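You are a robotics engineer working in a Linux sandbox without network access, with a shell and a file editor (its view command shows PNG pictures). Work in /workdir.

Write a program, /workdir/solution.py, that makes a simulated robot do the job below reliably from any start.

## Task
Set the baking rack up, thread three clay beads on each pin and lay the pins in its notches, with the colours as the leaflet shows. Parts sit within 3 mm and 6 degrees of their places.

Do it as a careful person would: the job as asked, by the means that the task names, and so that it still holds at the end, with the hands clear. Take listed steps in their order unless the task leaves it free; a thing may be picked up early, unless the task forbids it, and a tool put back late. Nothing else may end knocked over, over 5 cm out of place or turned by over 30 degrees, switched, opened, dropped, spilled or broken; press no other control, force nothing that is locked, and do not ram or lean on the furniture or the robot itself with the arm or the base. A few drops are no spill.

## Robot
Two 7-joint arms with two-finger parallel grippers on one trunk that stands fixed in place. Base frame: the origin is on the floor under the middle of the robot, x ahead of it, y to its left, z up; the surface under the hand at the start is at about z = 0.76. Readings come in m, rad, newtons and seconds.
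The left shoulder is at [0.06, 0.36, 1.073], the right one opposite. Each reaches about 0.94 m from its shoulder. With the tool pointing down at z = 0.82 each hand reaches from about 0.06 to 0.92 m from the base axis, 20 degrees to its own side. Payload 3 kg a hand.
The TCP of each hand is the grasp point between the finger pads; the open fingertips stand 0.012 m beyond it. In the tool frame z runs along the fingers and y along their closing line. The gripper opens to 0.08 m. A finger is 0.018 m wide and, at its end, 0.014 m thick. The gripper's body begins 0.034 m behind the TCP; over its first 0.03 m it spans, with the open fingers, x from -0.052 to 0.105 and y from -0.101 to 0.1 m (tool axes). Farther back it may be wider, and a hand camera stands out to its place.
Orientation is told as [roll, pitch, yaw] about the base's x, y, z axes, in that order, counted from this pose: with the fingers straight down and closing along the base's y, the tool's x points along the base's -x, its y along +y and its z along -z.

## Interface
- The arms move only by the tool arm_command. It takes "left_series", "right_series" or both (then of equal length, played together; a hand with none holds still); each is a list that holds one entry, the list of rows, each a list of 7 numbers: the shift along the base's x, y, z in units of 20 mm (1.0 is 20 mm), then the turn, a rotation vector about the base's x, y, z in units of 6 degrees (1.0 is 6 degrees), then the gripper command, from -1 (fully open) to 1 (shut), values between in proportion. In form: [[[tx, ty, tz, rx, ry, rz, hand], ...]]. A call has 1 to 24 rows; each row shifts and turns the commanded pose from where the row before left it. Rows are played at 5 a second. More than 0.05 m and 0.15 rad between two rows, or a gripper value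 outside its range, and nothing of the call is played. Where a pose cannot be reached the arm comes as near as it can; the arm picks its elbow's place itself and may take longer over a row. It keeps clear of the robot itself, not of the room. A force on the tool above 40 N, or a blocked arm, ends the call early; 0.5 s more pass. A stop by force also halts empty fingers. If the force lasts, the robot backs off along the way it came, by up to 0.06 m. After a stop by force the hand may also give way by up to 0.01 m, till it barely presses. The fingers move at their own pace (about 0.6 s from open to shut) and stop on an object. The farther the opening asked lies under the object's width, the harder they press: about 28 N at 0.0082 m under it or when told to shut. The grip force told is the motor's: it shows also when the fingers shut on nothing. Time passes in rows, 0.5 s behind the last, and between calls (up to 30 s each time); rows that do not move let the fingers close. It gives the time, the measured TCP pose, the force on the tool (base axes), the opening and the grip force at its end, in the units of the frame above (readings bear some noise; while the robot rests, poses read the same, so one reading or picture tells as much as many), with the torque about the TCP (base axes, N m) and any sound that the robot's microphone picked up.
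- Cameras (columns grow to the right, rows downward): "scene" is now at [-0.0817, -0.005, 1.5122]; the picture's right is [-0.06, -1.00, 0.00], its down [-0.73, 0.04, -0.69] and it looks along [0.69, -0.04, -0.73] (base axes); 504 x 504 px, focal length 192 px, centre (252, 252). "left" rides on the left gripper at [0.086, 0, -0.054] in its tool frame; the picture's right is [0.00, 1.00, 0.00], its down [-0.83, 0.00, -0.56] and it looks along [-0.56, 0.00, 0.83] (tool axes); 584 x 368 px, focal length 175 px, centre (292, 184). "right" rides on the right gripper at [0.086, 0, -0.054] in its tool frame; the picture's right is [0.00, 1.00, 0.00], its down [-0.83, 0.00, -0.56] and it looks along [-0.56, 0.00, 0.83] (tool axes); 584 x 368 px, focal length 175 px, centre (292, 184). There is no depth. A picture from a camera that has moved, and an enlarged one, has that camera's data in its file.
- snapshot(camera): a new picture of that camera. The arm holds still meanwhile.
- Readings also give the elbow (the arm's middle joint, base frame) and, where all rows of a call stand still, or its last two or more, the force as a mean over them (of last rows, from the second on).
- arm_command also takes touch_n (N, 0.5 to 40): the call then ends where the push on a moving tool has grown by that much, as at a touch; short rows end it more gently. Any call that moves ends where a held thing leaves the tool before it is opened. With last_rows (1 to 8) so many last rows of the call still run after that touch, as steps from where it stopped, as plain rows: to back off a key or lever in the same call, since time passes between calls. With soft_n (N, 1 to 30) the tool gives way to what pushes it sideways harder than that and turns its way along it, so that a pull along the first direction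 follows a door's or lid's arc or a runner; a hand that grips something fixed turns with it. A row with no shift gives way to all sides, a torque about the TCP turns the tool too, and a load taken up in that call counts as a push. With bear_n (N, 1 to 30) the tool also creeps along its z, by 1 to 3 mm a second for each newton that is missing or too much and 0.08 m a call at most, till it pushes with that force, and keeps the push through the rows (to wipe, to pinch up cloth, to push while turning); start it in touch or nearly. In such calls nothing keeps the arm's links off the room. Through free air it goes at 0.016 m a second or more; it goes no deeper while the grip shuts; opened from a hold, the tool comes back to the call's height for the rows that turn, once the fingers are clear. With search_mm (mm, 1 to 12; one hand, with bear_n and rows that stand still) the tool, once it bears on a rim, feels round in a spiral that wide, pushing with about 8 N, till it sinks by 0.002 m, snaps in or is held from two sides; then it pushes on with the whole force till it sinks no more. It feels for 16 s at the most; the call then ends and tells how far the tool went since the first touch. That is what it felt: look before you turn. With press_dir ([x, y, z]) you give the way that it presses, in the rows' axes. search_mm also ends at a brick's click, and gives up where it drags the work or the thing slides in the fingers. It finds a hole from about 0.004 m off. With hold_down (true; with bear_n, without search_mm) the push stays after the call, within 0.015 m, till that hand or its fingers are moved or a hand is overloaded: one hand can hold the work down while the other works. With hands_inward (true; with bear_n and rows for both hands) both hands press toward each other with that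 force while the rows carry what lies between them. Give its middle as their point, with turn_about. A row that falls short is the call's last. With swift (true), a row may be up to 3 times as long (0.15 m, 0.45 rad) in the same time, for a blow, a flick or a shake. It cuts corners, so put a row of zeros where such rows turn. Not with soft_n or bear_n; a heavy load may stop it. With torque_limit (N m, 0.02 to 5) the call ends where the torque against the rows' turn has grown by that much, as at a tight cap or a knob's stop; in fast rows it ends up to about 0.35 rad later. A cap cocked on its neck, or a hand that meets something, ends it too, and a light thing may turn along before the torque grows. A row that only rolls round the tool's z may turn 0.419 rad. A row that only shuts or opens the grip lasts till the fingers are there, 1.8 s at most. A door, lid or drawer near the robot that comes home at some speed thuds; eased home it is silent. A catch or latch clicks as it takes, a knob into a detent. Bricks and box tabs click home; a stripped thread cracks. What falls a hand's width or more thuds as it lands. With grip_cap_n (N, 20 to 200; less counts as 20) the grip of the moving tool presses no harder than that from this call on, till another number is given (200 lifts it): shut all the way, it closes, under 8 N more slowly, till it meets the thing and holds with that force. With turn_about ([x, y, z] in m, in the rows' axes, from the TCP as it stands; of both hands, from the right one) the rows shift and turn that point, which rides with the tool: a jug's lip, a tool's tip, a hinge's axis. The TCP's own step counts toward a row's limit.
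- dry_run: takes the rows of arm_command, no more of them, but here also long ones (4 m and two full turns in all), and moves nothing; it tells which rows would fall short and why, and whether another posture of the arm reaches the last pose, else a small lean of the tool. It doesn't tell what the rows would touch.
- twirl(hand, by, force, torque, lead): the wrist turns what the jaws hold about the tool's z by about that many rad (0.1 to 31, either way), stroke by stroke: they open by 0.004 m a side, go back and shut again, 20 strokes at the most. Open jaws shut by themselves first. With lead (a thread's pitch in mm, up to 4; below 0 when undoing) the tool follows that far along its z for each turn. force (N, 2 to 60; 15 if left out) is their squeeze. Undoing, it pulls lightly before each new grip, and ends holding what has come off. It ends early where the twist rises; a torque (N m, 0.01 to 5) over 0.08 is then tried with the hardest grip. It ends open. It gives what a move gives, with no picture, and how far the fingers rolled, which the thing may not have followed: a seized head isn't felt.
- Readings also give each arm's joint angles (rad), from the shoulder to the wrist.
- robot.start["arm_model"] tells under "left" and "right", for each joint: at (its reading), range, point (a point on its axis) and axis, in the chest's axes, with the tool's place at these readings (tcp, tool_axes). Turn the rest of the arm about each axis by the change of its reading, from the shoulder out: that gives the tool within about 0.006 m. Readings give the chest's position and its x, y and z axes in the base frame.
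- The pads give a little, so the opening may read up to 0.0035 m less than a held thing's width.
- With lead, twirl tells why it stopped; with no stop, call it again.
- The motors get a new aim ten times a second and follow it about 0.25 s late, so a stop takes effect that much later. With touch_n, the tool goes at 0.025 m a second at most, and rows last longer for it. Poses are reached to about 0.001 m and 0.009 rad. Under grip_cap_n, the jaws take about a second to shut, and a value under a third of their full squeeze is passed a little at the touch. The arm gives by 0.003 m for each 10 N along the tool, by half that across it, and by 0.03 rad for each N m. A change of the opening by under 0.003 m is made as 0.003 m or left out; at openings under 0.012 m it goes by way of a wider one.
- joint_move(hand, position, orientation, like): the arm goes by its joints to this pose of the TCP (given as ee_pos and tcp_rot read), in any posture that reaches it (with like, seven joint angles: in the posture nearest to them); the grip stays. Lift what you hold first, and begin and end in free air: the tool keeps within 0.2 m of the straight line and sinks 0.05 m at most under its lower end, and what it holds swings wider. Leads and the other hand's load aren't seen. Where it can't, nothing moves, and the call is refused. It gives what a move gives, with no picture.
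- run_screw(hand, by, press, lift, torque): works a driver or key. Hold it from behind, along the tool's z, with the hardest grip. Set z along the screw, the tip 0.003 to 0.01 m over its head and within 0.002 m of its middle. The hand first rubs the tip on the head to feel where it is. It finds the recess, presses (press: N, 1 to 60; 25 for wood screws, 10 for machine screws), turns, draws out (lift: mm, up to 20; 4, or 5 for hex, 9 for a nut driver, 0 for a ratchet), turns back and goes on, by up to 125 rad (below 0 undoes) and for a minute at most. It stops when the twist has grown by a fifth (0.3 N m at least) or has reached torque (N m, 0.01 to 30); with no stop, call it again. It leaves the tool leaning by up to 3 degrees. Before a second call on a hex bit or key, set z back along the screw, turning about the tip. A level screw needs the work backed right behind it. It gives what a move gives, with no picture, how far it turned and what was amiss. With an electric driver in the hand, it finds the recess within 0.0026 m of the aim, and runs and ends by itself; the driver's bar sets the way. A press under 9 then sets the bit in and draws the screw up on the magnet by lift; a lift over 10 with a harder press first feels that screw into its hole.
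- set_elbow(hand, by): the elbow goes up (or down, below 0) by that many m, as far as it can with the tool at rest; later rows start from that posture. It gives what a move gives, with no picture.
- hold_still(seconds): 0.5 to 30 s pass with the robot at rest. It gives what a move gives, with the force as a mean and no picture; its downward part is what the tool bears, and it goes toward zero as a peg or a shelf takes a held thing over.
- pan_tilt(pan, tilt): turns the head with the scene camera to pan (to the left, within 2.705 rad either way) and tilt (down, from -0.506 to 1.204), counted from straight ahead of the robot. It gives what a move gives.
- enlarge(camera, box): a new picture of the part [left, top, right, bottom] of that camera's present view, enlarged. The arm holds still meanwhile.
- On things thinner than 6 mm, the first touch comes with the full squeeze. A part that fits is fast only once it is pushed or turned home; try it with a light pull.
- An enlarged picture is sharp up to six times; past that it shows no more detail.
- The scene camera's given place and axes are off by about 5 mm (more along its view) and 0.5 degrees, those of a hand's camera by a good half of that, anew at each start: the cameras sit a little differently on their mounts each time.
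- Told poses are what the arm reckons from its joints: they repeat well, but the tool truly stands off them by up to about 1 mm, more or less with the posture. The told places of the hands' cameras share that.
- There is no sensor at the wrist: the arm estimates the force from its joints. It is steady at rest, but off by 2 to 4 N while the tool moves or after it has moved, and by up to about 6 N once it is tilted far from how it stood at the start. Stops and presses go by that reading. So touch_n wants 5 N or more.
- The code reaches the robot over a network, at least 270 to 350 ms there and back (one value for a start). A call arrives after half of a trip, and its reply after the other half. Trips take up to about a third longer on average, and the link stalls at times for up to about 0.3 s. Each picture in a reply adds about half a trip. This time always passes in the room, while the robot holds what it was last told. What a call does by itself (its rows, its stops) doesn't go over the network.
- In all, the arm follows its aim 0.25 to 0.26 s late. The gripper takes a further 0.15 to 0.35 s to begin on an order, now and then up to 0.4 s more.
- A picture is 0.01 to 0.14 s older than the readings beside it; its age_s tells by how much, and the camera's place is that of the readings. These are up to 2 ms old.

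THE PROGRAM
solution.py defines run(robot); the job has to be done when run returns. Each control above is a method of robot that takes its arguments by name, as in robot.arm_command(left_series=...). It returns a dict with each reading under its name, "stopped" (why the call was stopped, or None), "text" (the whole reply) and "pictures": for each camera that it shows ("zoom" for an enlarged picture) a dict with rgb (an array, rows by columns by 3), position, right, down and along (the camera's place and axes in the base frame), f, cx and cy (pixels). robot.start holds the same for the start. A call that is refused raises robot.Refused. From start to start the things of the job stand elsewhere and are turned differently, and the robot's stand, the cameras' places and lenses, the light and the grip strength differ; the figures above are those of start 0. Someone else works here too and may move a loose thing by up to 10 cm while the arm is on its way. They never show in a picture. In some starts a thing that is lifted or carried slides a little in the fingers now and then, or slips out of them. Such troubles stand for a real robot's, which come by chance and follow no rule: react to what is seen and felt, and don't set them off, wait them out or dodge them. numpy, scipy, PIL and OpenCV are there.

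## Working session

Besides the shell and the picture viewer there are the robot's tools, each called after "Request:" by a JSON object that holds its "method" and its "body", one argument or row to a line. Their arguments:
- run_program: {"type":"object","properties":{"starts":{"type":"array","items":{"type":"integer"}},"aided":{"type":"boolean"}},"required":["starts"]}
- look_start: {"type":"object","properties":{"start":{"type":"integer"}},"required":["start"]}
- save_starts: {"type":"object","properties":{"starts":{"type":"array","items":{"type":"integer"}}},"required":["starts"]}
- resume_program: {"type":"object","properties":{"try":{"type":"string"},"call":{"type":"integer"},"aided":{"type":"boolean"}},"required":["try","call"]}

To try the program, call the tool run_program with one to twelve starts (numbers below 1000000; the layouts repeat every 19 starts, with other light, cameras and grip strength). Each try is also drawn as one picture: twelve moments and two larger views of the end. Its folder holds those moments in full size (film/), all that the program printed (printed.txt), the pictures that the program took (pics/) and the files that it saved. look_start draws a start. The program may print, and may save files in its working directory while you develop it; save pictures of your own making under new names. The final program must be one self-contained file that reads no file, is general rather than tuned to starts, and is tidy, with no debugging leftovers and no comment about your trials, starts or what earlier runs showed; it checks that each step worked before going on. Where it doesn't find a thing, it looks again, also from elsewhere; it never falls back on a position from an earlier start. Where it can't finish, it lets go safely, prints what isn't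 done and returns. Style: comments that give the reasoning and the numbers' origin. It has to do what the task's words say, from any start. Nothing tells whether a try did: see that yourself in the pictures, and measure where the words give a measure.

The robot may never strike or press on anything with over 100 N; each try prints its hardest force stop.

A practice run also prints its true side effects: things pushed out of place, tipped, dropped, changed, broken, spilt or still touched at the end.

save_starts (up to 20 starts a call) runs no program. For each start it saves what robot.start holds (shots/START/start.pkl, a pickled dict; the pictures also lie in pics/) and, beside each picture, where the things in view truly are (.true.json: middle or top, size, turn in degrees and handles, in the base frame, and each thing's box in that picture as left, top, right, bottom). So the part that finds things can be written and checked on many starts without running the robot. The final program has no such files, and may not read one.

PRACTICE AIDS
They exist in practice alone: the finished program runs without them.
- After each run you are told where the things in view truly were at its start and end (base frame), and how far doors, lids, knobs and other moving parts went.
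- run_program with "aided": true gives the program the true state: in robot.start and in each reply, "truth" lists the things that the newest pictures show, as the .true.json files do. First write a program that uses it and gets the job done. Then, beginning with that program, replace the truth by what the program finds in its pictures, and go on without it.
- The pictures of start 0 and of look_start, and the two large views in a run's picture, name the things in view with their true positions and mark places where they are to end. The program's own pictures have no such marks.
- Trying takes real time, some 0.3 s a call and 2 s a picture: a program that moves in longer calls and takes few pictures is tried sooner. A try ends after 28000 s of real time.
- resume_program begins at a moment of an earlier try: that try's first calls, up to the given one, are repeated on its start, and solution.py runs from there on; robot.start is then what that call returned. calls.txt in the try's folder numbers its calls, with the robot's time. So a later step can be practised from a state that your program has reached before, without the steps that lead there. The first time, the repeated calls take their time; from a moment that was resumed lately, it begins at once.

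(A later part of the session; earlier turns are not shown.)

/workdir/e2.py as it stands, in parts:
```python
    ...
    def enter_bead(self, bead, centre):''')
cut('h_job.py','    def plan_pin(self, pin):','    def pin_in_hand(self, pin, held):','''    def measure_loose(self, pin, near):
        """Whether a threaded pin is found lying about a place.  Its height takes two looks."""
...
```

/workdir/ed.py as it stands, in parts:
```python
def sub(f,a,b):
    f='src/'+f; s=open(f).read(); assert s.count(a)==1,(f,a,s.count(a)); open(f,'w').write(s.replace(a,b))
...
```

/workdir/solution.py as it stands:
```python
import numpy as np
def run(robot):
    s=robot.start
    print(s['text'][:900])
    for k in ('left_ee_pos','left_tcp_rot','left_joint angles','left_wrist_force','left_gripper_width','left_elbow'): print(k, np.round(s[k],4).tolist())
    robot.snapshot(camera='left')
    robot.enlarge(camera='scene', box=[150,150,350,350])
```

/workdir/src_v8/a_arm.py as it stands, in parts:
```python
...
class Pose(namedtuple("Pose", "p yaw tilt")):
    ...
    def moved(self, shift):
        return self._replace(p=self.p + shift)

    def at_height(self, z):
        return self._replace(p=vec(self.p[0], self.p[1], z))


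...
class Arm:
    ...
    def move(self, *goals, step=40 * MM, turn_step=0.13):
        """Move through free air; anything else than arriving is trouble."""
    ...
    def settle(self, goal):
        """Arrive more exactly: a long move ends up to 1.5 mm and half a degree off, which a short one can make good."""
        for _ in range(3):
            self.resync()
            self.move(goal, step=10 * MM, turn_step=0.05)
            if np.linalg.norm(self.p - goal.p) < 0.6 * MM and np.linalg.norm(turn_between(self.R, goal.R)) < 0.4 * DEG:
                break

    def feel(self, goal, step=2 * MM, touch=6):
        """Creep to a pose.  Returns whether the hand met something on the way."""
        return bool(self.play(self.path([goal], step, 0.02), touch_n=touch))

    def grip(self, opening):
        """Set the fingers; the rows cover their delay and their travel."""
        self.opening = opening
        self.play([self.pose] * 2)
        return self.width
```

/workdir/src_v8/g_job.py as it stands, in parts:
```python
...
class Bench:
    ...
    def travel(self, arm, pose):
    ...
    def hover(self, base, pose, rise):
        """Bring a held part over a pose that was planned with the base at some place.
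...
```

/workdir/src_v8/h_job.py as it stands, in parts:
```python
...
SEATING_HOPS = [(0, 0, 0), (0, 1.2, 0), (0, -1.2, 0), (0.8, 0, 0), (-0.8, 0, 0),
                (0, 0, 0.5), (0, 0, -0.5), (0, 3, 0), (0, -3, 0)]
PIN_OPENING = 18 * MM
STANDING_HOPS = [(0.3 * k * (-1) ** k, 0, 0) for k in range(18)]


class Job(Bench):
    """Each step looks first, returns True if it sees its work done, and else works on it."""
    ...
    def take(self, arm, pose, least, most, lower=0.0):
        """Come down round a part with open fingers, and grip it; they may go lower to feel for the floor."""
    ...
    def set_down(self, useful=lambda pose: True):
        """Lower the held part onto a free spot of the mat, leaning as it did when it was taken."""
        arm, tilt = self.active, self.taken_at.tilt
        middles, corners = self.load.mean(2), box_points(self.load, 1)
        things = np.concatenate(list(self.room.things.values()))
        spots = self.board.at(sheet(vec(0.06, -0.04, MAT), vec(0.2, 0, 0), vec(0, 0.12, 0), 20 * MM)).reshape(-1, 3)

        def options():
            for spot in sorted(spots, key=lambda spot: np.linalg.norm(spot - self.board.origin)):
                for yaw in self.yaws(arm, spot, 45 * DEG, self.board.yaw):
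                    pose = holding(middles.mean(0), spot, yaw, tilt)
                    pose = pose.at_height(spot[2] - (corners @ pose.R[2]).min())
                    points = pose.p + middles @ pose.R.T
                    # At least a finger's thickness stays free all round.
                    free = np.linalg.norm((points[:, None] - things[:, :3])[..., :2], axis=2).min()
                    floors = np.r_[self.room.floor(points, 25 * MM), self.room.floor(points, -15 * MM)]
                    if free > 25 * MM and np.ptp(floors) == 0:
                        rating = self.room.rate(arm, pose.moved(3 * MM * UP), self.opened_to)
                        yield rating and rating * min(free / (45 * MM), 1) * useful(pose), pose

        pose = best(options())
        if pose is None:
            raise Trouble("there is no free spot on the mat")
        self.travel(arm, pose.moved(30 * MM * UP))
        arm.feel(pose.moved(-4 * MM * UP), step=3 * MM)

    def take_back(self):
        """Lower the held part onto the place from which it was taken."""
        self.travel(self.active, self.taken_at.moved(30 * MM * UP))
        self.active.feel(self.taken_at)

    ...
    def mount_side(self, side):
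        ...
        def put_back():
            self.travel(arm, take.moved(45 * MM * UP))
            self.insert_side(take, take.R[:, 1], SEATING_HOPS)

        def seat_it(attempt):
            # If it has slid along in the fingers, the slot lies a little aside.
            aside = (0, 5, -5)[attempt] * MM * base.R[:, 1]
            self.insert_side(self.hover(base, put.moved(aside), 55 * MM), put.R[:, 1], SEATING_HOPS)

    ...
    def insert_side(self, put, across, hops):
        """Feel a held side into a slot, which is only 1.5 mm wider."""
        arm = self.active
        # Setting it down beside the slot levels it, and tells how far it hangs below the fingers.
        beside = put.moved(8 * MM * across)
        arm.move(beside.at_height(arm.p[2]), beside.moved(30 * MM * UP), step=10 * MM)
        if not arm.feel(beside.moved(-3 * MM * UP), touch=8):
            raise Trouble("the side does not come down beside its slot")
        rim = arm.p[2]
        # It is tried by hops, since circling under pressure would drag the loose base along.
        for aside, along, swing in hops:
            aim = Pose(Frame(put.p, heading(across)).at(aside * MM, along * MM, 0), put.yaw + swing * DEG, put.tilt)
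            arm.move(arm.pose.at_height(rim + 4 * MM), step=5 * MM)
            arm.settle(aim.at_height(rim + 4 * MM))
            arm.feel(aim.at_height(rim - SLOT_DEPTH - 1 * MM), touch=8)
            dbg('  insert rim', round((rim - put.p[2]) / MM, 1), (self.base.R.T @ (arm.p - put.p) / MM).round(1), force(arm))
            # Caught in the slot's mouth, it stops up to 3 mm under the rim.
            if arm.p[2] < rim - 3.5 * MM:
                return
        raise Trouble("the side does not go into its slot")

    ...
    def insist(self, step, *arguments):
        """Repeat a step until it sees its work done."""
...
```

Request:
{"method": "resume_program", "body": {
  "try": "runs/050_start222",
  "call": 58
}}

```text
start 222: the program ran to its end; ended at 106 s after 2 calls; force stops 0; side effects: bead comb0 is still touched; picture: runs/051_start222/film.png
truly, at the start (base frame, m): notched rack side middle [0.884, 0.198, 0.797], turned -135.0 degrees; notched rack side middle [0.856, 0.17, 0.797], turned -135.0 degrees; bead pin middle [0.757, 0.163, 0.835], turned -135.0 degrees; clay bead middle [0.791, 0.079, 0.779], turned -135.0 degrees; clay bead middle [0.609, 0.056, 0.779], turned 86.0 degrees; clay bead middle [0.617, -0.163, 0.779], turned 57.0 degrees; bead pin middle [0.803, 0.117, 0.835], turned -135.0 degrees; clay bead middle [0.631, -0.042, 0.779], turned 135.0 degrees; clay bead middle [0.574, 0.174, 0.77], turned -154.0 degrees; clay bead middle [0.528, -0.097, 0.779], turned 168.0 degrees; bead pin middle [0.849, 0.071, 0.835], turned -135.0 degrees; clay bead middle [0.588, -0.235, 0.779], turned -62.0 degrees; clay bead middle [0.548, -0.152, 0.779], turned -85.0 degrees; clay bead middle [0.437, -0.034, 0.779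], turned -172.0 degrees; bead rack leaflet middle [0.868, -0.192, 0.893], turned -135.0 degrees; burnt clay offcut middle [0.682, -0.435, 0.764], turned -83.0 degrees
truly, at the end (base frame, m): notched rack side middle [0.751, 0.035, 0.811], turned -135.0 degrees; notched rack side middle [0.856, 0.17, 0.797], turned -135.0 degrees; bead pin middle [0.757, 0.163, 0.835], turned -135.0 degrees; clay bead middle [0.791, 0.079, 0.779], turned -135.0 degrees; clay bead middle [0.609, 0.056, 0.779], turned 86.0 degrees; clay bead middle [0.617, -0.163, 0.779], turned 57.0 degrees; bead pin middle [0.803, 0.117, 0.835], turned -135.0 degrees; clay bead middle [0.632, -0.042, 0.779], turned 135.0 degrees; clay bead middle [0.574, 0.174, 0.77], turned -154.0 degrees; clay bead middle [0.528, -0.097, 0.779], turned 168.0 degrees; bead pin middle [0.849, 0.071, 0.835], turned -135.0 degrees; clay bead middle [0.588, -0.235, 0.779], turned -62.0 degrees; clay bead middle [0.548, -0.152, 0.779], turned -85.0 degrees; clay bead middle [0.437, -0.034, 0.779], turned -172.0 degrees; bead board middle [0.693, 0.029, 0.775], turned -135.0 degrees; baking rack base middle [0.721, 0.0, 0.776], turned -135.0 degrees
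time_s: 105.3
left_ee_pos: [0.7151, 0.071, 0.8416]
left_tcp_rot: [-0.003, -0.11, -0.782]
left_wrist_force: [-1.7, -2.4, 0.9]
left_wrist_torque: [0.3, -0.05, 0.09]
left_gripper_width: 0.0042
left_gripper_force: 26.3
left_joint angles: [0.604, 0.766, -0.229, 1.588, 0.3, 0.719, -0.555]
left_elbow: [0.2989, 0.218, 1.2449]
right_ee_pos: [0.1451, -0.6786, 1.1529]
right_tcp_rot: [-0.004, -0.002, -1.312]
right_wrist_force: [-1.5, 1.2, 0.8]
right_wrist_torque: [-0.16, -0.22, -0.03]
right_gripper_width: 0.08
right_gripper_force: 0.1
right_joint angles: [-1.269, -0.738, -0.03, 2.527, -0.024, 1.351, 0.028]
right_elbow: [0.013, -0.2161, 1.362]
left joints allow a turn about the tool's z of: [3.665, -2.967]
chest position: [-0.0, -0.0, 1.0727]
chest axes: [[1.0, 0.0, 0.0], [0.0, 1.0, 0.0], [0.0, 0.0, 1.0]]
head pan, tilt: [-0.084, 0.803]
left_ee_pos [0.7151, 0.071, 0.8416]
left_tcp_rot [-0.003, -0.11, -0.782]
left_joint angles [0.604, 0.766, -0.229, 1.588, 0.3, 0.719, -0.555]
left_wrist_force [-1.7, -2.4, 0.9]
left_gripper_width 0.0042
left_elbow [0.2989, 0.218, 1.2449]
```

Request:
{"method": "resume_program", "body": {
  "try": "runs/050_start222",
  "call": 80
}}

```text
start 222: the program ran to its end; ended at 145 s after 2 calls; force stops 0; side effects: bead comb0 is still touched; picture: runs/052_start222/film.png
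truly, at the start (base frame, m): notched rack side middle [0.884, 0.198, 0.797], turned -135.0 degrees; notched rack side middle [0.856, 0.17, 0.797], turned -135.0 degrees; bead pin middle [0.757, 0.163, 0.835], turned -135.0 degrees; clay bead middle [0.791, 0.079, 0.779], turned -135.0 degrees; clay bead middle [0.609, 0.056, 0.779], turned 86.0 degrees; clay bead middle [0.617, -0.163, 0.779], turned 57.0 degrees; bead pin middle [0.803, 0.117, 0.835], turned -135.0 degrees; clay bead middle [0.631, -0.042, 0.779], turned 135.0 degrees; clay bead middle [0.574, 0.174, 0.77], turned -154.0 degrees; clay bead middle [0.528, -0.097, 0.779], turned 168.0 degrees; bead pin middle [0.849, 0.071, 0.835], turned -135.0 degrees; clay bead middle [0.588, -0.235, 0.779], turned -62.0 degrees; clay bead middle [0.548, -0.152, 0.779], turned -85.0 degrees; clay bead middle [0.437, -0.034, 0.779], turned -172.0 degrees; bead rack leaflet middle [0.868, -0.192, 0.893], turned -135.0 degrees; burnt clay offcut middle [0.682, -0.435, 0.764], turned -83.0 degrees
truly, at the end (base frame, m): notched rack side middle [0.633, -0.095, 0.793], turned -91.0 degrees; notched rack side middle [0.856, 0.17, 0.797], turned -135.0 degrees; bead pin middle [0.757, 0.163, 0.835], turned -135.0 degrees; clay bead middle [0.791, 0.079, 0.779], turned -135.0 degrees; clay bead middle [0.609, 0.056, 0.779], turned 86.0 degrees; clay bead middle [0.618, -0.163, 0.779], turned 57.0 degrees; bead pin middle [0.803, 0.117, 0.835], turned -135.0 degrees; clay bead middle [0.632, -0.042, 0.779], turned 135.0 degrees; clay bead middle [0.528, -0.097, 0.779], turned 168.0 degrees; bead pin middle [0.849, 0.071, 0.835], turned -135.0 degrees; clay bead middle [0.588, -0.235, 0.779], turned -62.0 degrees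; clay bead middle [0.548, -0.152, 0.779], turned -85.0 degrees; clay bead middle [0.437, -0.034, 0.779], turned -172.0 degrees; baking rack base middle [0.722, 0.0, 0.776], turned -135.0 degrees; bead board middle [0.693, 0.028, 0.775], turned -135.0 degrees; bead rack leaflet middle [0.868, -0.192, 0.893], turned -135.0 degrees
time_s: 143.6
left_ee_pos: [0.583, -0.0935, 0.8239]
left_tcp_rot: [-0.01, -0.12, -0.007]
left_wrist_force: [-3.8, -1.2, 12.7]
left_wrist_torque: [0.24, -0.18, 0.04]
left_gripper_width: 0.0042
left_gripper_force: 26.3
left_joint angles: [1.023, 0.754, -0.33, 1.698, 0.25, 0.637, 0.583]
left_elbow: [0.2249, 0.141, 1.2499]
right_ee_pos: [0.1451, -0.6787, 1.1528]
right_tcp_rot: [-0.004, -0.002, -1.312]
right_wrist_force: [-0.4, 0.4, -0.3]
right_wrist_torque: [-0.11, -0.21, 0.03]
right_gripper_width: 0.08
right_gripper_force: 0.1
right_joint angles: [-1.267, -0.737, -0.031, 2.527, -0.024, 1.349, 0.028]
right_elbow: [0.012, -0.2161, 1.362]
left joints allow a turn about the tool's z of: [4.887, -1.745]
chest position: [-0.0003, 0.0001, 1.0727]
chest axes: [[1.0, 0.0, 0.0003], [0.0, 1.0, -0.0001], [-0.0003, 0.0001, 1.0]]
head pan, tilt: [-0.084, 0.803]
left_ee_pos [0.583, -0.0935, 0.8239]
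left_tcp_rot [-0.01, -0.12, -0.007]
left_joint angles [1.023, 0.754, -0.33, 1.698, 0.25, 0.637, 0.583]
left_wrist_force [-3.8, -1.2, 12.7]
left_gripper_width 0.0042
left_elbow [0.2249, 0.141, 1.2499]
```

```bash
cd /workdir && cp v/final_v8.py solution.py; ls runs/051_start222/pics | tail -8; ls runs/052_start222/pics | tail -8; python3 - <<'EOF'
from PIL import Image
import glob
a=sorted(glob.glob('runs/051_start222/pics/*_left.png'))[-1]; b=sorted(glob.glob('runs/052_start222/pics/*_left.png'))[-1]
ims=[Image.open(a).convert('RGB'),Image.open(b).convert('RGB')]+[Image.open(f'runs/050_start222/pics/{n}_zoom.png').convert('RGB') for n in ('052','067','076','084')]
W=Image.new('RGB',(1752,1000))
for i,im in enumerate(ims):
    if i<2: im=im.crop((150,100,434,368)).resize((530,500))
    else: im.thumbnail((584,500))
    W.paste(im,((i%3)*584,(i//3)*500))
W.save('v/s222.png')
EOF
```

```text
074_left.json
074_left.png
075_zoom.json
075_zoom.png
103_left.json
103_left.png
104_zoom.json
104_zoom.png
```

View /workdir/v/s222.png

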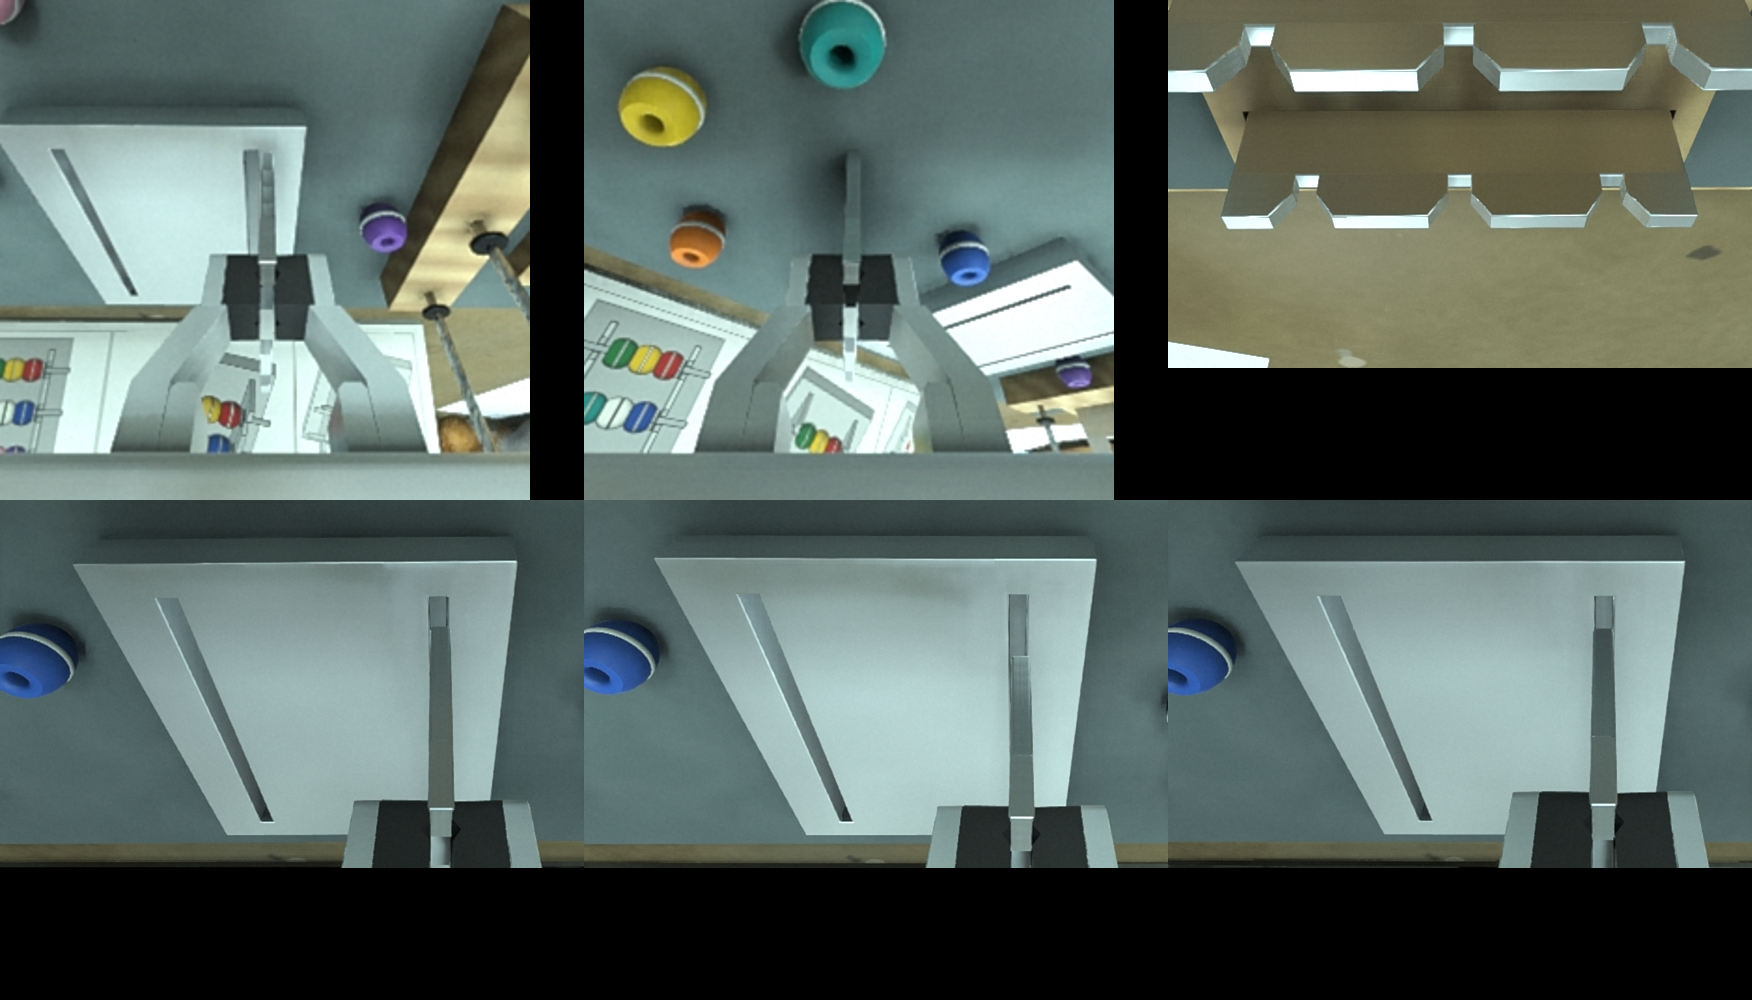

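```bash
cd /workdir && cat src/c_kit.py; cat runs/051_start222/pics/074_left.json; echo; ls runs/051_start222 runs/051_start222/pics | grep -i true | head -3; cat runs/051_start222/printed.txt | head -3
```

```text
# ---------------------------------------------------------------------------
# The kit
# ---------------------------------------------------------------------------

# Sizes as measured on the kit and on the leaflet's view from above.  Places are
# in the board's frame, whose origin is the middle of the base's top face as the
# kit is laid out.  The base itself is loose and has a frame of its own.
TOLERANCE = 3 * MM
DESK_HEIGHT = 0.76
DESK, MAT = -23 * MM, -14 * MM
# Boxes: middle u and v, top w, half sizes in u and v.
BOARD = vec(0, -40, -14, 300, 150) * MM
BASE = vec(0, 0, 0, 60, 72) * MM
PIN_BLOCK = vec(-140, -25, 8, 18, 80) * MM
SIDE_HOLDER = vec(-235, -25, 0, 40, 70) * MM
BOARD_RIM = 4.4 * MM                # bare wood round the mat

# The slot by the pins is filled first, so that the roomy one stays free for righting a side that has fallen.
SLOTS = -38.5 * MM, 38.5 * MM
SLOT_HALF = vec(3.25, 60.9) * MM
SLOT_DEPTH = 10 * MM
SIDE_HALF = vec(2.5, 60, 24) * MM
# A side's middle as it stands in the holder, and in the base.
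SIDE_HOMES = vec([-255, -25, 14], [-215, -25, 14]) * MM
SIDE_SEATS = np.array([(u, 0, SIDE_HALF[2] - SLOT_DEPTH) for u in SLOTS])
NOTCHES = vec(40, 0, -40) * MM      # far, middle, near: the leaflet's order
NOTCH_OUTLINE = vec([7.6, 24], [3.1, 16.5], [3.1, 10], [-3.1, 10], [-3.1, 16.5], [-7.6, 24]) * MM
# A side's outline (v, w), anticlockwise; the part from the fourth corner on stands out of a slot.
SIDE_OUTLINE = np.concatenate([vec([-60, -10], [-60, -24], [60, -24], [60, -10], [60, 24]) * MM,
                               *(NOTCH_OUTLINE + (v, 0) for v in NOTCHES), vec([-60, 24], [-60, -10]) * MM])
NOTCH_HEIGHT = 26.5 * MM            # of the axis of a pin that lies in a notch

PIN_LENGTH, PIN_RADIUS = 125 * MM, 2.5 * MM
PIN_FEET = vec([-140, 40, -10], [-140, -25, -10], [-140, -90, -10]) * MM
COLLAR_TOP = 29.5 * MM              # counted from the pin's foot
PIN_LEAN = 3 * DEG                  # what the play in its hole allows

BEAD_RADIUS, BEAD_LENGTH = 11 * MM, 20 * MM
BEAD_SAG = 0.7 * MM                 # the hole is 1.4 mm wider than the pin
BEAD_PLACES = vec(-21, 0, 21) * MM  # along u, as the leaflet draws them
# Outlines of the round parts as (height, radius); a pin's tip is at height 0.
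BEAD_PROFILE = np.array([(s, 11.1 - 3.6 * abs(s / 10) ** 2.5) for s in np.linspace(-10, 10, 41)]) * MM
TIP_PROFILE = vec([0, 1.3], [-1.6, 2.5]) * MM
COLLAR_PROFILE = vec([0, 7.5], [-2.3, 7.5]) * MM
BAND_HALF = 1.1 * MM                # half the width of the stripe round a bead's waist

# The leaflet is a card folded like a tent.  Its frame has its origin in the
# middle of the view from above, which is drawn at a scale of 0.726.
LEAFLET_SLOPE = vec(0, np.cos(60 * DEG), np.sin(60 * DEG))
LEAFLET_SCALE = 0.726
LEAFLET_HOME = vec(112, 183, 35.5) * MM     # give or take 7 cm to the sides
LEAFLET_MIDDLE = vec(-127 * MM, 0, 0) + 87 * MM * LEAFLET_SLOPE
LEAFLET_HALF = vec(210, 153) * MM
{"position": [0.6507, 0.1351, 0.8869], "right": [0.7056, 0.7086, 0.0001], "down": [0.5384, -0.5361, 0.6503], "along": [0.4609, -0.4587, -0.7597], "f": 174.8, "cx": 292.0, "cy": 184.0, "age_s": 0.078}
time_s: 105.3
left_ee_pos: [0.7151, 0.071, 0.8416]
left_tcp_rot: [-0.003, -0.11, -0.782]
```

```bash
cd /workdir && cat > solution.py <<'EOF'
import numpy as np
from scipy.spatial.transform import Rotation
def run(robot):
    s=robot.start
    print(s['time_s'], s['stopped'], np.round(s['left_ee_pos'],4), np.round(s['left_tcp_rot'],3), s['left_wrist_force'], s['left_gripper_width'])
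    r=robot.snapshot(camera='left')
    for t in r.get('truth',[]):
        if 'side' in t['name']: print(t)
EOF
```

```text
(no output)
```

Request:
{"method": "resume_program", "body": {
  "try": "runs/050_start222",
  "call": 51,
  "aided": true
}}

```text
start 222: the program ran to its end; ended at 95 s after 1 calls; force stops 0; side effects: bead comb0 is still touched; picture: runs/053_start222/film.png
truly, at the start (base frame, m): notched rack side middle [0.884, 0.198, 0.797], turned -135.0 degrees; notched rack side middle [0.856, 0.17, 0.797], turned -135.0 degrees; bead pin middle [0.757, 0.163, 0.835], turned -135.0 degrees; clay bead middle [0.791, 0.079, 0.779], turned -135.0 degrees; clay bead middle [0.609, 0.056, 0.779], turned 86.0 degrees; clay bead middle [0.617, -0.163, 0.779], turned 57.0 degrees; bead pin middle [0.803, 0.117, 0.835], turned -135.0 degrees; clay bead middle [0.631, -0.042, 0.779], turned 135.0 degrees; clay bead middle [0.574, 0.174, 0.77], turned -154.0 degrees; clay bead middle [0.528, -0.097, 0.779], turned 168.0 degrees; bead pin middle [0.849, 0.071, 0.835], turned -135.0 degrees; clay bead middle [0.588, -0.235, 0.779], turned -62.0 degrees; clay bead middle [0.548, -0.152, 0.779], turned -85.0 degrees; clay bead middle [0.437, -0.034, 0.779], turned -172.0 degrees; bead rack leaflet middle [0.868, -0.192, 0.893], turned -135.0 degrees; burnt clay offcut middle [0.682, -0.435, 0.764], turned -83.0 degrees
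truly, at the end (base frame, m): notched rack side middle [0.883, 0.199, 0.805], turned -135.0 degrees; notched rack side middle [0.856, 0.17, 0.797], turned -135.0 degrees; bead pin middle [0.757, 0.163, 0.835], turned -135.0 degrees; clay bead middle [0.791, 0.079, 0.779], turned -135.0 degrees; bead pin middle [0.803, 0.117, 0.835], turned -135.0 degrees; bead pin middle [0.849, 0.071, 0.835], turned -135.0 degrees; bead board middle [0.693, 0.029, 0.775], turned -135.0 degrees; baking rack base middle [0.721, 0.0, 0.776], turned -135.0 degrees; paper template middle [1.228, 0.094, 0.763], its own corners [[1.205, 0.296, 0.76], [1.097, 0.25, 0.76], [1.252, -0.108, 0.76], [1.36, -0.061, 0.762]], 100% lying open; bead rack leaflet middle [0.868, -0.192, 0.893], turned -135.0 degrees
94.3 None [0.8475 0.2352 0.8373] [-0.002 -0.124 -0.794] [-0.3, -0.6, -0.8] 0.004
{'name': 'notched rack side', 'centre': [0.883, 0.199, 0.805], 'size': [0.005, 0.12, 0.048], 'yaw': -135.0, 'tilt': 0, 'foot_top_z': [0.781, 0.829]}
{'name': 'notched rack side', 'centre': [0.856, 0.17, 0.797], 'size': [0.005, 0.12, 0.048], 'yaw': -135.0, 'tilt': 0, 'foot_top_z': [0.773, 0.821]}
```

Request:
{"method": "resume_program", "body": {
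  "try": "runs/050_start222",
  "call": 56,
  "aided": true
}}

```text
start 222: the program ran to its end; ended at 103 s after 1 calls; force stops 0; side effects: bead comb0 is still touched; picture: runs/054_start222/film.png
truly, at the start (base frame, m): notched rack side middle [0.884, 0.198, 0.797], turned -135.0 degrees; notched rack side middle [0.856, 0.17, 0.797], turned -135.0 degrees; bead pin middle [0.757, 0.163, 0.835], turned -135.0 degrees; clay bead middle [0.791, 0.079, 0.779], turned -135.0 degrees; clay bead middle [0.609, 0.056, 0.779], turned 86.0 degrees; clay bead middle [0.617, -0.163, 0.779], turned 57.0 degrees; bead pin middle [0.803, 0.117, 0.835], turned -135.0 degrees; clay bead middle [0.631, -0.042, 0.779], turned 135.0 degrees; clay bead middle [0.574, 0.174, 0.77], turned -154.0 degrees; clay bead middle [0.528, -0.097, 0.779], turned 168.0 degrees; bead pin middle [0.849, 0.071, 0.835], turned -135.0 degrees; clay bead middle [0.588, -0.235, 0.779], turned -62.0 degrees; clay bead middle [0.548, -0.152, 0.779], turned -85.0 degrees; clay bead middle [0.437, -0.034, 0.779], turned -172.0 degrees; bead rack leaflet middle [0.868, -0.192, 0.893], turned -135.0 degrees; burnt clay offcut middle [0.682, -0.435, 0.764], turned -83.0 degrees
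truly, at the end (base frame, m): notched rack side middle [0.753, 0.034, 0.807], turned -135.0 degrees; notched rack side middle [0.856, 0.17, 0.797], turned -135.0 degrees; bead pin middle [0.757, 0.163, 0.835], turned -135.0 degrees; clay bead middle [0.791, 0.079, 0.779], turned -135.0 degrees; clay bead middle [0.609, 0.056, 0.779], turned 86.0 degrees; clay bead middle [0.617, -0.163, 0.779], turned 57.0 degrees; bead pin middle [0.803, 0.117, 0.835], turned -135.0 degrees; clay bead middle [0.632, -0.042, 0.779], turned 135.0 degrees; bead pin middle [0.849, 0.071, 0.835], turned -135.0 degrees; clay bead middle [0.588, -0.235, 0.779], turned -62.0 degrees; bead board middle [0.693, 0.029, 0.775], turned -135.0 degrees; baking rack base middle [0.721, 0.0, 0.776], turned -135.0 degrees; bead rack leaflet middle [0.868, -0.192, 0.893], turned -135.0 degrees
102.3 None [0.7166 0.07   0.8274] [ 0.    -0.124 -0.786] [-0.3, -2.2, 3.7] 0.0046
{'name': 'notched rack side', 'centre': [0.753, 0.034, 0.807], 'size': [0.005, 0.12, 0.048], 'yaw': -135.0, 'tilt': 0, 'foot_top_z': [0.783, 0.831]}
{'name': 'notched rack side', 'centre': [0.856, 0.17, 0.797], 'size': [0.005, 0.12, 0.048], 'yaw': -135.0, 'tilt': 0, 'foot_top_z': [0.773, 0.821]}
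```

```bash
cd /workdir && cat ed.py && python3 - <<'EOF'
from ed import sub
sub('h_job.py','''PIN_OPENING = 18 * MM
''','''PIN_OPENING = 18 * MM
# A side can slide 30 mm out of the fingers and still be held, so a part is felt down from well above that.
FEELING_HEIGHT = 45 * MM
''')
sub('h_job.py','''        self.travel(arm, pose.moved(30 * MM * UP))
        arm.feel(pose.moved(-4 * MM * UP), step=3 * MM)''','''        self.travel(arm, pose.moved(FEELING_HEIGHT * UP))
        arm.feel(pose.moved(-4 * MM * UP), step=3 * MM)''')
sub('h_job.py','''self.taken_at.moved(30 * MM * UP))''','''self.taken_at.moved(FEELING_HEIGHT * UP))''')
sub('h_job.py','''            self.travel(arm, take.moved(45 * MM * UP))
            self.insert_side(take''','''            self.travel(arm, take.moved((FEELING_HEIGHT + SLOT_DEPTH) * UP))
            self.insert_side(take''')
sub('h_job.py','''            self.insert_side(self.hover(base, put.moved(aside), 55 * MM), put.R[:, 1], SEATING_HOPS)''',
'''            aim = self.hover(base, put.moved(aside), FEELING_HEIGHT + SLOT_DEPTH)
            self.insert_side(aim, put.R[:, 1], SEATING_HOPS)''')
sub('h_job.py','''        arm.move(beside.at_height(arm.p[2]), beside.moved(30 * MM * UP), step=10 * MM)
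''','''        arm.move(beside.at_height(arm.p[2]), step=10 * MM)
''')
EOF
cat > x_slide.py <<'EOF'

_lift=Job.lift
def _lift2(s,name,points,radius,rise,put_back=None):
    arm=s.active
    if isinstance(name,tuple) and name[0]=='side' and name not in _done:
        _done.add(name); d=(26 if name[1]==0 else 22)*MM
        pose=arm.pose; arm.grip(s.opened_to); arm.settle(pose.moved(-d*pose.R[:,2])); w=arm.grip(0.0)
        print('regrip',name,round(w/MM,1),round(pose.tilt/DEG))
        _lift(s,name,points-d*pose.R[:,2],radius,rise-d,put_back); s.taken_at=pose
    else: _lift(s,name,points,radius,rise,put_back)
_done=set()
Job.lift=_lift2
def _do(self):
    for step in self.calibrate, self.find_kit, self.read_colours, self.survey: self.insist(step)
    for side in range(2): self.insist(self.mount_side, side)
Job.do=_do
Job.undone=lambda s:[f"side {k}" for k in range(2) if k not in s.mounted]
EOF
./mk.sh x_slide.py && python3 -c "import ast;ast.parse(open('solution.py').read())"
```

```text
def sub(f,a,b):
    f='src/'+f; s=open(f).read(); assert s.count(a)==1,(f,a,s.count(a)); open(f,'w').write(s.replace(a,b))
def cut(f,a,b,new):
    f='src/'+f; s=open(f).read(); i=s.index(a); j=s.index(b,i) if b else len(s); open(f,'w').write(s[:i]+new+s[j:])
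```

Request:
{"method": "run_program", "body": {
  "starts": [162,163,165,166,167,173],
  "aided": true
}}

```text
start 162: the program ran to its end; ended at 247 s after 128 calls; force stops 0; side effects: none; picture: runs/055_start162/film.png
truly, at the start (base frame, m): notched rack side middle [0.585, 0.315, 0.797], turned -90.0 degrees; notched rack side middle [0.585, 0.275, 0.797], turned -90.0 degrees; bead pin middle [0.52, 0.2, 0.835], turned -90.0 degrees; clay bead middle [0.449, -0.071, 0.779], turned 25.0 degrees; clay bead middle [0.616, -0.231, 0.779], turned 174.0 degrees; clay bead middle [0.428, 0.142, 0.779], turned -118.0 degrees; bead pin middle [0.585, 0.2, 0.835], turned -90.0 degrees; clay bead middle [0.425, 0.093, 0.779], turned 162.0 degrees; clay bead middle [0.473, -0.017, 0.779], turned -140.0 degrees; clay bead middle [0.45, -0.293, 0.77], turned 64.0 degrees; bead pin middle [0.65, 0.2, 0.835], turned -90.0 degrees; clay bead middle [0.56, -0.225, 0.779], turned -141.0 degrees; clay bead middle [0.487, 0.115, 0.779], turned 55.0 degrees; clay bead middle [0.733, -0.21, 0.77], turned 90.0 degrees; bead board middle [0.57, 0.06, 0.775], turned -90.0 degrees; baking rack base middle [0.61, 0.06, 0.776], turned -90.0 degrees
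truly, at the end (base frame, m): notched rack side middle [0.609, 0.098, 0.797], turned -90.0 degrees; notched rack side middle [0.61, 0.021, 0.797], turned -90.0 degrees; bead pin middle [0.52, 0.2, 0.835], turned -90.0 degrees; clay bead middle [0.449, -0.071, 0.779], turned 25.0 degrees; clay bead middle [0.616, -0.231, 0.779], turned 174.0 degrees; clay bead middle [0.428, 0.142, 0.779], turned -118.0 degrees; bead pin middle [0.585, 0.2, 0.835], turned -90.0 degrees; clay bead middle [0.425, 0.093, 0.779], turned 162.0 degrees; clay bead middle [0.473, -0.017, 0.779], turned -140.0 degrees; bead pin middle [0.65, 0.2, 0.835], turned -90.0 degrees; clay bead middle [0.56, -0.225, 0.779], turned -141.0 degrees; clay bead middle [0.487, 0.115, 0.779], turned 55.0 degrees; clay bead middle [0.733, -0.21, 0.77], turned 90.0 degrees
regrip ('side', 0) 3.9 0
regrip ('side', 1) 4.1 0
The rack is set up and all three pins lie in it.

start 163: the program ran to its end; ended at 302 s after 174 calls; force stops 0; side effects: none; picture: runs/055_start163/film.png
truly, at the start (base frame, m): notched rack side middle [0.813, 0.127, 0.797], turned -135.0 degrees; notched rack side middle [0.785, 0.099, 0.797], turned -135.0 degrees; bead pin middle [0.686, 0.092, 0.835], turned -135.0 degrees; clay bead middle [0.34, -0.169, 0.779], turned 42.0 degrees; clay bead middle [0.713, 0.012, 0.779], turned 113.0 degrees; clay bead middle [0.479, 0.001, 0.779], turned -80.0 degrees; bead pin middle [0.732, 0.046, 0.835], turned -135.0 degrees; clay bead middle [0.437, -0.202, 0.779], turned -152.0 degrees; clay bead middle [0.45, -0.035, 0.779], turned -160.0 degrees; clay bead middle [0.386, -0.076, 0.779], turned 134.0 degrees; bead pin middle [0.778, 0.0, 0.835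], turned -135.0 degrees; clay bead middle [0.373, -0.119, 0.779], turned -2.0 degrees; clay bead middle [0.438, -0.259, 0.779], turned -132.0 degrees; clay bead middle [0.54, 0.044, 0.779], turned -20.0 degrees; bead rack leaflet middle [0.822, -0.254, 0.893], turned -139.0 degrees; bead board middle [0.622, -0.042, 0.775], turned -135.0 degrees
truly, at the end (base frame, m): notched rack side middle [0.678, -0.043, 0.797], turned -135.0 degrees; notched rack side middle [0.624, -0.098, 0.797], turned -135.0 degrees; bead pin middle [0.686, 0.092, 0.835], turned -135.0 degrees; clay bead middle [0.34, -0.169, 0.779], turned 42.0 degrees; clay bead middle [0.713, 0.012, 0.779], turned 113.0 degrees; clay bead middle [0.479, 0.001, 0.779], turned -80.0 degrees; bead pin middle [0.732, 0.046, 0.835], turned -135.0 degrees; clay bead middle [0.437, -0.202, 0.779], turned -152.0 degrees; clay bead middle [0.45, -0.035, 0.779], turned -160.0 degrees; clay bead middle [0.386, -0.076, 0.779], turned 134.0 degrees; bead pin middle [0.778, 0.0, 0.835], turned -135.0 degrees; clay bead middle [0.373, -0.119, 0.779], turned -2.0 degrees; clay bead middle [0.438, -0.259, 0.779], turned -132.0 degrees; clay bead middle [0.54, 0.044, 0.779], turned -20.0 degrees
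regrip ('side', 0) 3.9 0
regrip ('side', 1) 4.2 0
The rack is set up and all three pins lie in it.

start 165: the program ran to its end; ended at 255 s after 137 calls; force stops 0; side effects: none; picture: runs/055_start165/film.png
truly, at the start (base frame, m): notched rack side middle [0.884, 0.198, 0.797], turned -135.0 degrees; notched rack side middle [0.856, 0.17, 0.797], turned -135.0 degrees; bead pin middle [0.757, 0.163, 0.835], turned -135.0 degrees; clay bead middle [0.791, 0.079, 0.779], turned -135.0 degrees; clay bead middle [0.609, 0.056, 0.779], turned 86.0 degrees; clay bead middle [0.617, -0.163, 0.779], turned 58.0 degrees; bead pin middle [0.803, 0.117, 0.835], turned -135.0 degrees; clay bead middle [0.631, -0.042, 0.779], turned 135.0 degrees; clay bead middle [0.574, 0.174, 0.77], turned -154.0 degrees; clay bead middle [0.528, -0.097, 0.779], turned 168.0 degrees; bead pin middle [0.849, 0.071, 0.835], turned -135.0 degrees; clay bead middle [0.588, -0.235, 0.779], turned -62.0 degrees; clay bead middle [0.548, -0.152, 0.779], turned -85.0 degrees; clay bead middle [0.437, -0.034, 0.779], turned -172.0 degrees; bead board middle [0.693, 0.028, 0.775], turned -135.0 degrees; baking rack base middle [0.721, 0.0, 0.776], turned -135.0 degrees
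truly, at the end (base frame, m): notched rack side middle [0.749, 0.028, 0.797], turned -135.0 degrees; notched rack side middle [0.694, -0.027, 0.797], turned -135.0 degrees; bead pin middle [0.757, 0.163, 0.835], turned -135.0 degrees; clay bead middle [0.791, 0.079, 0.779], turned -135.0 degrees; clay bead middle [0.609, 0.056, 0.779], turned 86.0 degrees; clay bead middle [0.617, -0.163, 0.779], turned 58.0 degrees; bead pin middle [0.803, 0.117, 0.835], turned -135.0 degrees; clay bead middle [0.632, -0.041, 0.779], turned 135.0 degrees; clay bead middle [0.574, 0.174, 0.77], turned -154.0 degrees; clay bead middle [0.528, -0.097, 0.779], turned 168.0 degrees; bead pin middle [0.849, 0.071, 0.835], turned -135.0 degrees; clay bead middle [0.588, -0.235, 0.779], turned -62.0 degrees; clay bead middle [0.548, -0.152, 0.779], turned -85.0 degrees; clay bead middle [0.437, -0.034, 0.779], turned -172.0 degrees
regrip ('side', 0) 4.3 -7
regrip ('side', 1) 4.3 0
The rack is set up and all three pins lie in it.

start 166: the program ran to its end; ended at 276 s after 148 calls; force stops 0; side effects: none; picture: runs/055_start166/film.png
truly, at the start (base frame, m): notched rack side middle [0.884, 0.198, 0.797], turned -135.0 degrees; notched rack side middle [0.856, 0.17, 0.797], turned -135.0 degrees; bead pin middle [0.757, 0.163, 0.835], turned -135.0 degrees; clay bead middle [0.584, -0.031, 0.779], turned -99.0 degrees; clay bead middle [0.662, 0.119, 0.779], turned 61.0 degrees; clay bead middle [0.636, 0.154, 0.779], turned 48.0 degrees; bead pin middle [0.803, 0.117, 0.835], turned -135.0 degrees; clay bead middle [0.678, 0.171, 0.779], turned -17.0 degrees; clay bead middle [0.466, -0.228, 0.77], turned -7.0 degrees; clay bead middle [0.458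, -0.115, 0.779], turned -146.0 degrees; bead pin middle [0.849, 0.071, 0.835], turned -135.0 degrees; clay bead middle [0.542, 0.032, 0.779], turned -120.0 degrees; clay bead middle [0.619, 0.048, 0.779], turned 180.0 degrees; clay bead middle [0.504, -0.278, 0.77], turned 95.0 degrees; baking rack base middle [0.721, 0.0, 0.776], turned -135.0 degrees; bead board middle [0.693, 0.028, 0.775], turned -135.0 degrees
truly, at the end (base frame, m): notched rack side middle [0.748, 0.028, 0.797], turned -135.0 degrees; notched rack side middle [0.694, -0.027, 0.797], turned -135.0 degrees; bead pin middle [0.757, 0.163, 0.835], turned -135.0 degrees; clay bead middle [0.584, -0.031, 0.779], turned -99.0 degrees; clay bead middle [0.662, 0.119, 0.779], turned 61.0 degrees; clay bead middle [0.636, 0.154, 0.779], turned 48.0 degrees; bead pin middle [0.803, 0.117, 0.835], turned -135.0 degrees; clay bead middle [0.678, 0.171, 0.779], turned -17.0 degrees; clay bead middle [0.466, -0.228, 0.77], turned -7.0 degrees; clay bead middle [0.458, -0.115, 0.779], turned -146.0 degrees; clay bead middle [0.542, 0.032, 0.779], turned -120.0 degrees; clay bead middle [0.619, 0.048, 0.779], turned 180.0 degrees; clay bead middle [0.504, -0.278, 0.77], turned 95.0 degrees
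regrip ('side', 0) 4.3 0
Trying again: the left hand's fingers are empty.
regrip ('side', 1) 4.7 0
The rack is set up and all three pins lie in it.

start 167: the program ran to its end; ended at 708 s after 298 calls; force stops 0; side effects: none; picture: runs/055_start167/film.png
truly, at the start (base frame, m): notched rack side middle [0.635, 0.265, 0.797], turned -90.0 degrees; notched rack side middle [0.635, 0.225, 0.797], turned -90.0 degrees; bead pin middle [0.57, 0.15, 0.835], turned -90.0 degrees; clay bead middle [0.509, 0.039, 0.779], turned 156.0 degrees; clay bead middle [0.635, -0.218, 0.779], turned -15.0 degrees; clay bead middle [0.716, -0.265, 0.779], turned 29.0 degrees; bead pin middle [0.635, 0.15, 0.835], turned -90.0 degrees; clay bead middle [0.458, -0.155, 0.77], turned 7.0 degrees; clay bead middle [0.51, -0.275, 0.779], turned -24.0 degrees; clay bead middle [0.455, -0.276, 0.77], turned 91.0 degrees; bead pin middle [0.7, 0.15, 0.835], turned -90.0 degrees; clay bead middle [0.705, -0.203, 0.779], turned 61.0 degrees; clay bead middle [0.657, -0.107, 0.779], turned 172.0 degrees; clay bead middle [0.576, -0.098, 0.779], turned -43.0 degrees; baking rack base middle [0.66, 0.01, 0.776], turned -90.0 degrees; bead board middle [0.62, 0.01, 0.775], turned -90.0 degrees
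truly, at the end (base frame, m): notched rack side middle [0.661, 0.049, 0.797], turned -90.0 degrees; notched rack side middle [0.66, -0.028, 0.797], turned 90.0 degrees; bead pin middle [0.571, 0.151, 0.835], turned -90.0 degrees; clay bead middle [0.509, 0.04, 0.779], turned 156.0 degrees; clay bead middle [0.635, -0.218, 0.779], turned -15.0 degrees; clay bead middle [0.716, -0.265, 0.779], turned 29.0 degrees; bead pin middle [0.636, 0.15, 0.835], turned -88.0 degrees; bead pin middle [0.701, 0.151, 0.835], turned -90.0 degrees; clay bead middle [0.705, -0.203, 0.779], turned 61.0 degrees; clay bead middle [0.657, -0.107, 0.779], turned 172.0 degrees; clay bead middle [0.576, -0.097, 0.779], turned -43.0 degrees
regrip ('side', 0) 4.1 0
regrip ('side', 1) 4.3 0
Trying again: the left hand's fingers are empty.
The rack is set up and all three pins lie in it.

start 173: the program ran to its end; ended at 248 s after 125 calls; force stops 0; side effects: none; picture: runs/055_start173/film.png
truly, at the start (base frame, m): notched rack side middle [0.485, 0.615, 0.797], turned -90.0 degrees; notched rack side middle [0.485, 0.575, 0.797], turned -90.0 degrees; bead pin middle [0.42, 0.5, 0.835], turned -90.0 degrees; clay bead middle [0.362, 0.432, 0.779], turned 54.0 degrees; clay bead middle [0.422, 0.273, 0.779], turned 84.0 degrees; clay bead middle [0.306, 0.272, 0.77], turned 167.0 degrees; bead pin middle [0.485, 0.5, 0.835], turned -90.0 degrees; clay bead middle [0.361, 0.309, 0.779], turned 23.0 degrees; clay bead middle [0.5, 0.114, 0.779], turned -38.0 degrees; clay bead middle [0.59, 0.07, 0.779], turned 62.0 degrees; bead pin middle [0.55, 0.5, 0.835], turned -90.0 degrees; clay bead middle [0.544, 0.461, 0.779], turned 144.0 degrees; clay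 bead middle [0.445, 0.098, 0.779], turned -109.0 degrees; clay bead middle [0.497, 0.065, 0.779], turned 75.0 degrees; bead board middle [0.47, 0.36, 0.775], turned -90.0 degrees; baking rack base middle [0.51, 0.36, 0.776], turned -90.0 degrees
truly, at the end (base frame, m): notched rack side middle [0.51, 0.398, 0.797], turned -90.0 degrees; notched rack side middle [0.51, 0.321, 0.797], turned -90.0 degrees; bead pin middle [0.42, 0.5, 0.835], turned -90.0 degrees; clay bead middle [0.362, 0.432, 0.779], turned 54.0 degrees; clay bead middle [0.422, 0.273, 0.779], turned 84.0 degrees; clay bead middle [0.306, 0.272, 0.77], turned 167.0 degrees; bead pin middle [0.485, 0.5, 0.835], turned -90.0 degrees; clay bead middle [0.361, 0.309, 0.779], turned 23.0 degrees; clay bead middle [0.5, 0.114, 0.779], turned -38.0 degrees; clay bead middle [0.59, 0.07, 0.779], turned 62.0 degrees; bead pin middle [0.55, 0.5, 0.835], turned -90.0 degrees; clay bead middle [0.544, 0.461, 0.779], turned 144.0 degrees; clay bead middle [0.445, 0.098, 0.779], turned -109.0 degrees; clay bead middle [0.497, 0.065, 0.779], turned 75.0 degrees
regrip ('side', 0) 3.8 0
regrip ('side', 1) 4.1 0
The rack is set up and all three pins lie in it.
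```

```bash
cd /workdir && for d in runs/0[3-5]*; do f=$d/dbg.txt; [ -f $f ] && grep -H "STOP call" $f | grep -v "touch" | cut -c1-150; done | sed 's/stopped in row//; s/the force on the tool passed its limit//' | tail -50; for r in $(ls runs | cut -c1-3 | sort -u | tail -26); do d=$(ls -d runs/${r}_* | head -1); echo -n "$r:$(ls -d runs/${r}_* | wc -l):$(grep -c '^_lift\|^Job\.\|^def _do' $d/solution.py) "; done
```

```text
runs/030_start23/dbg.txt:STOP call 227  2 (right hand): the held thing left the tool; the commanded pose is now the
runs/030_start25/dbg.txt:STOP call 278  3 (left hand): the held thing left the tool; the commanded pose is now the 
runs/034_start96/dbg.txt:STOP call 450  7 (right hand): the held thing left the tool; the commanded pose is now the
runs/036_start1/dbg.txt:STOP call 512  4 (right hand): the held thing left the tool; the commanded pose is now the
runs/046_start121/dbg.txt:STOP call 587  3 (right hand): the held thing left the tool; the commanded pose is now the
runs/046_start121/dbg.txt:STOP call 623  4 (right hand): the held thing left the tool; the commanded pose is now the
runs/047_start136/dbg.txt:STOP call 447  5 (left hand): the held thing left the tool; the commanded pose is now the 
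runs/048_start149/dbg.txt:STOP call 920  7 (left hand): the held thing left the tool; the commanded pose is now the 
runs/055_start166/dbg.txt:STOP call 69  3 (left hand): the held thing left the tool; the commanded pose is now the 
runs/055_start167/dbg.txt:STOP call 147  8 (left hand): the held thing left the tool; the commanded pose is now the 
030:6:0 031:1:0 032:12:0 033:8:0 034:12:0 035:12:0 036:8:0 037:12:0 038:2:0 039:1:0 040:1:0 041:1:0 042:1:0 043:1:0 044:1:0 045:1:0 046:10:0 047:12:0 048:8:0 049:12:0 050:12:0 051:1:0 052:1:0 053:1:0 054:1:0 055:6:5 
```

```bash
cd /workdir && python3 final.py && diff v/final_v8.py solution.py; cp solution.py v/final_v9.py; grep -n "dbg\|truth\|open(\|pickle\|start [0-9]" solution.py | head
```

```text
2583 lines; over 120: 0 max 120
1761a1762,1763
> # A side can slide 30 mm out of the fingers and still be held, so a part is felt down from well above that.
> FEELING_HEIGHT = 45 * MM
1825c1827
<         self.travel(arm, pose.moved(30 * MM * UP))
---
>         self.travel(arm, pose.moved(FEELING_HEIGHT * UP))
1830c1832
<         self.travel(self.active, self.taken_at.moved(30 * MM * UP))
---
>         self.travel(self.active, self.taken_at.moved(FEELING_HEIGHT * UP))
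1916c1918
<             self.travel(arm, take.moved(45 * MM * UP))
---
>             self.travel(arm, take.moved((FEELING_HEIGHT + SLOT_DEPTH) * UP))
1922c1924,1925
<             self.insert_side(self.hover(base, put.moved(aside), 55 * MM), put.R[:, 1], SEATING_HOPS)
---
>             aim = self.hover(base, put.moved(aside), FEELING_HEIGHT + SLOT_DEPTH)
>             self.insert_side(aim, put.R[:, 1], SEATING_HOPS)
1934c1937
<         arm.move(beside.at_height(arm.p[2]), beside.moved(30 * MM * UP), step=10 * MM)
---
>         arm.move(beside.at_height(arm.p[2]), step=10 * MM)
2061:            # The fingertips start 5 mm clear of its rear end; where that is out of reach, they drag it by its face.
```

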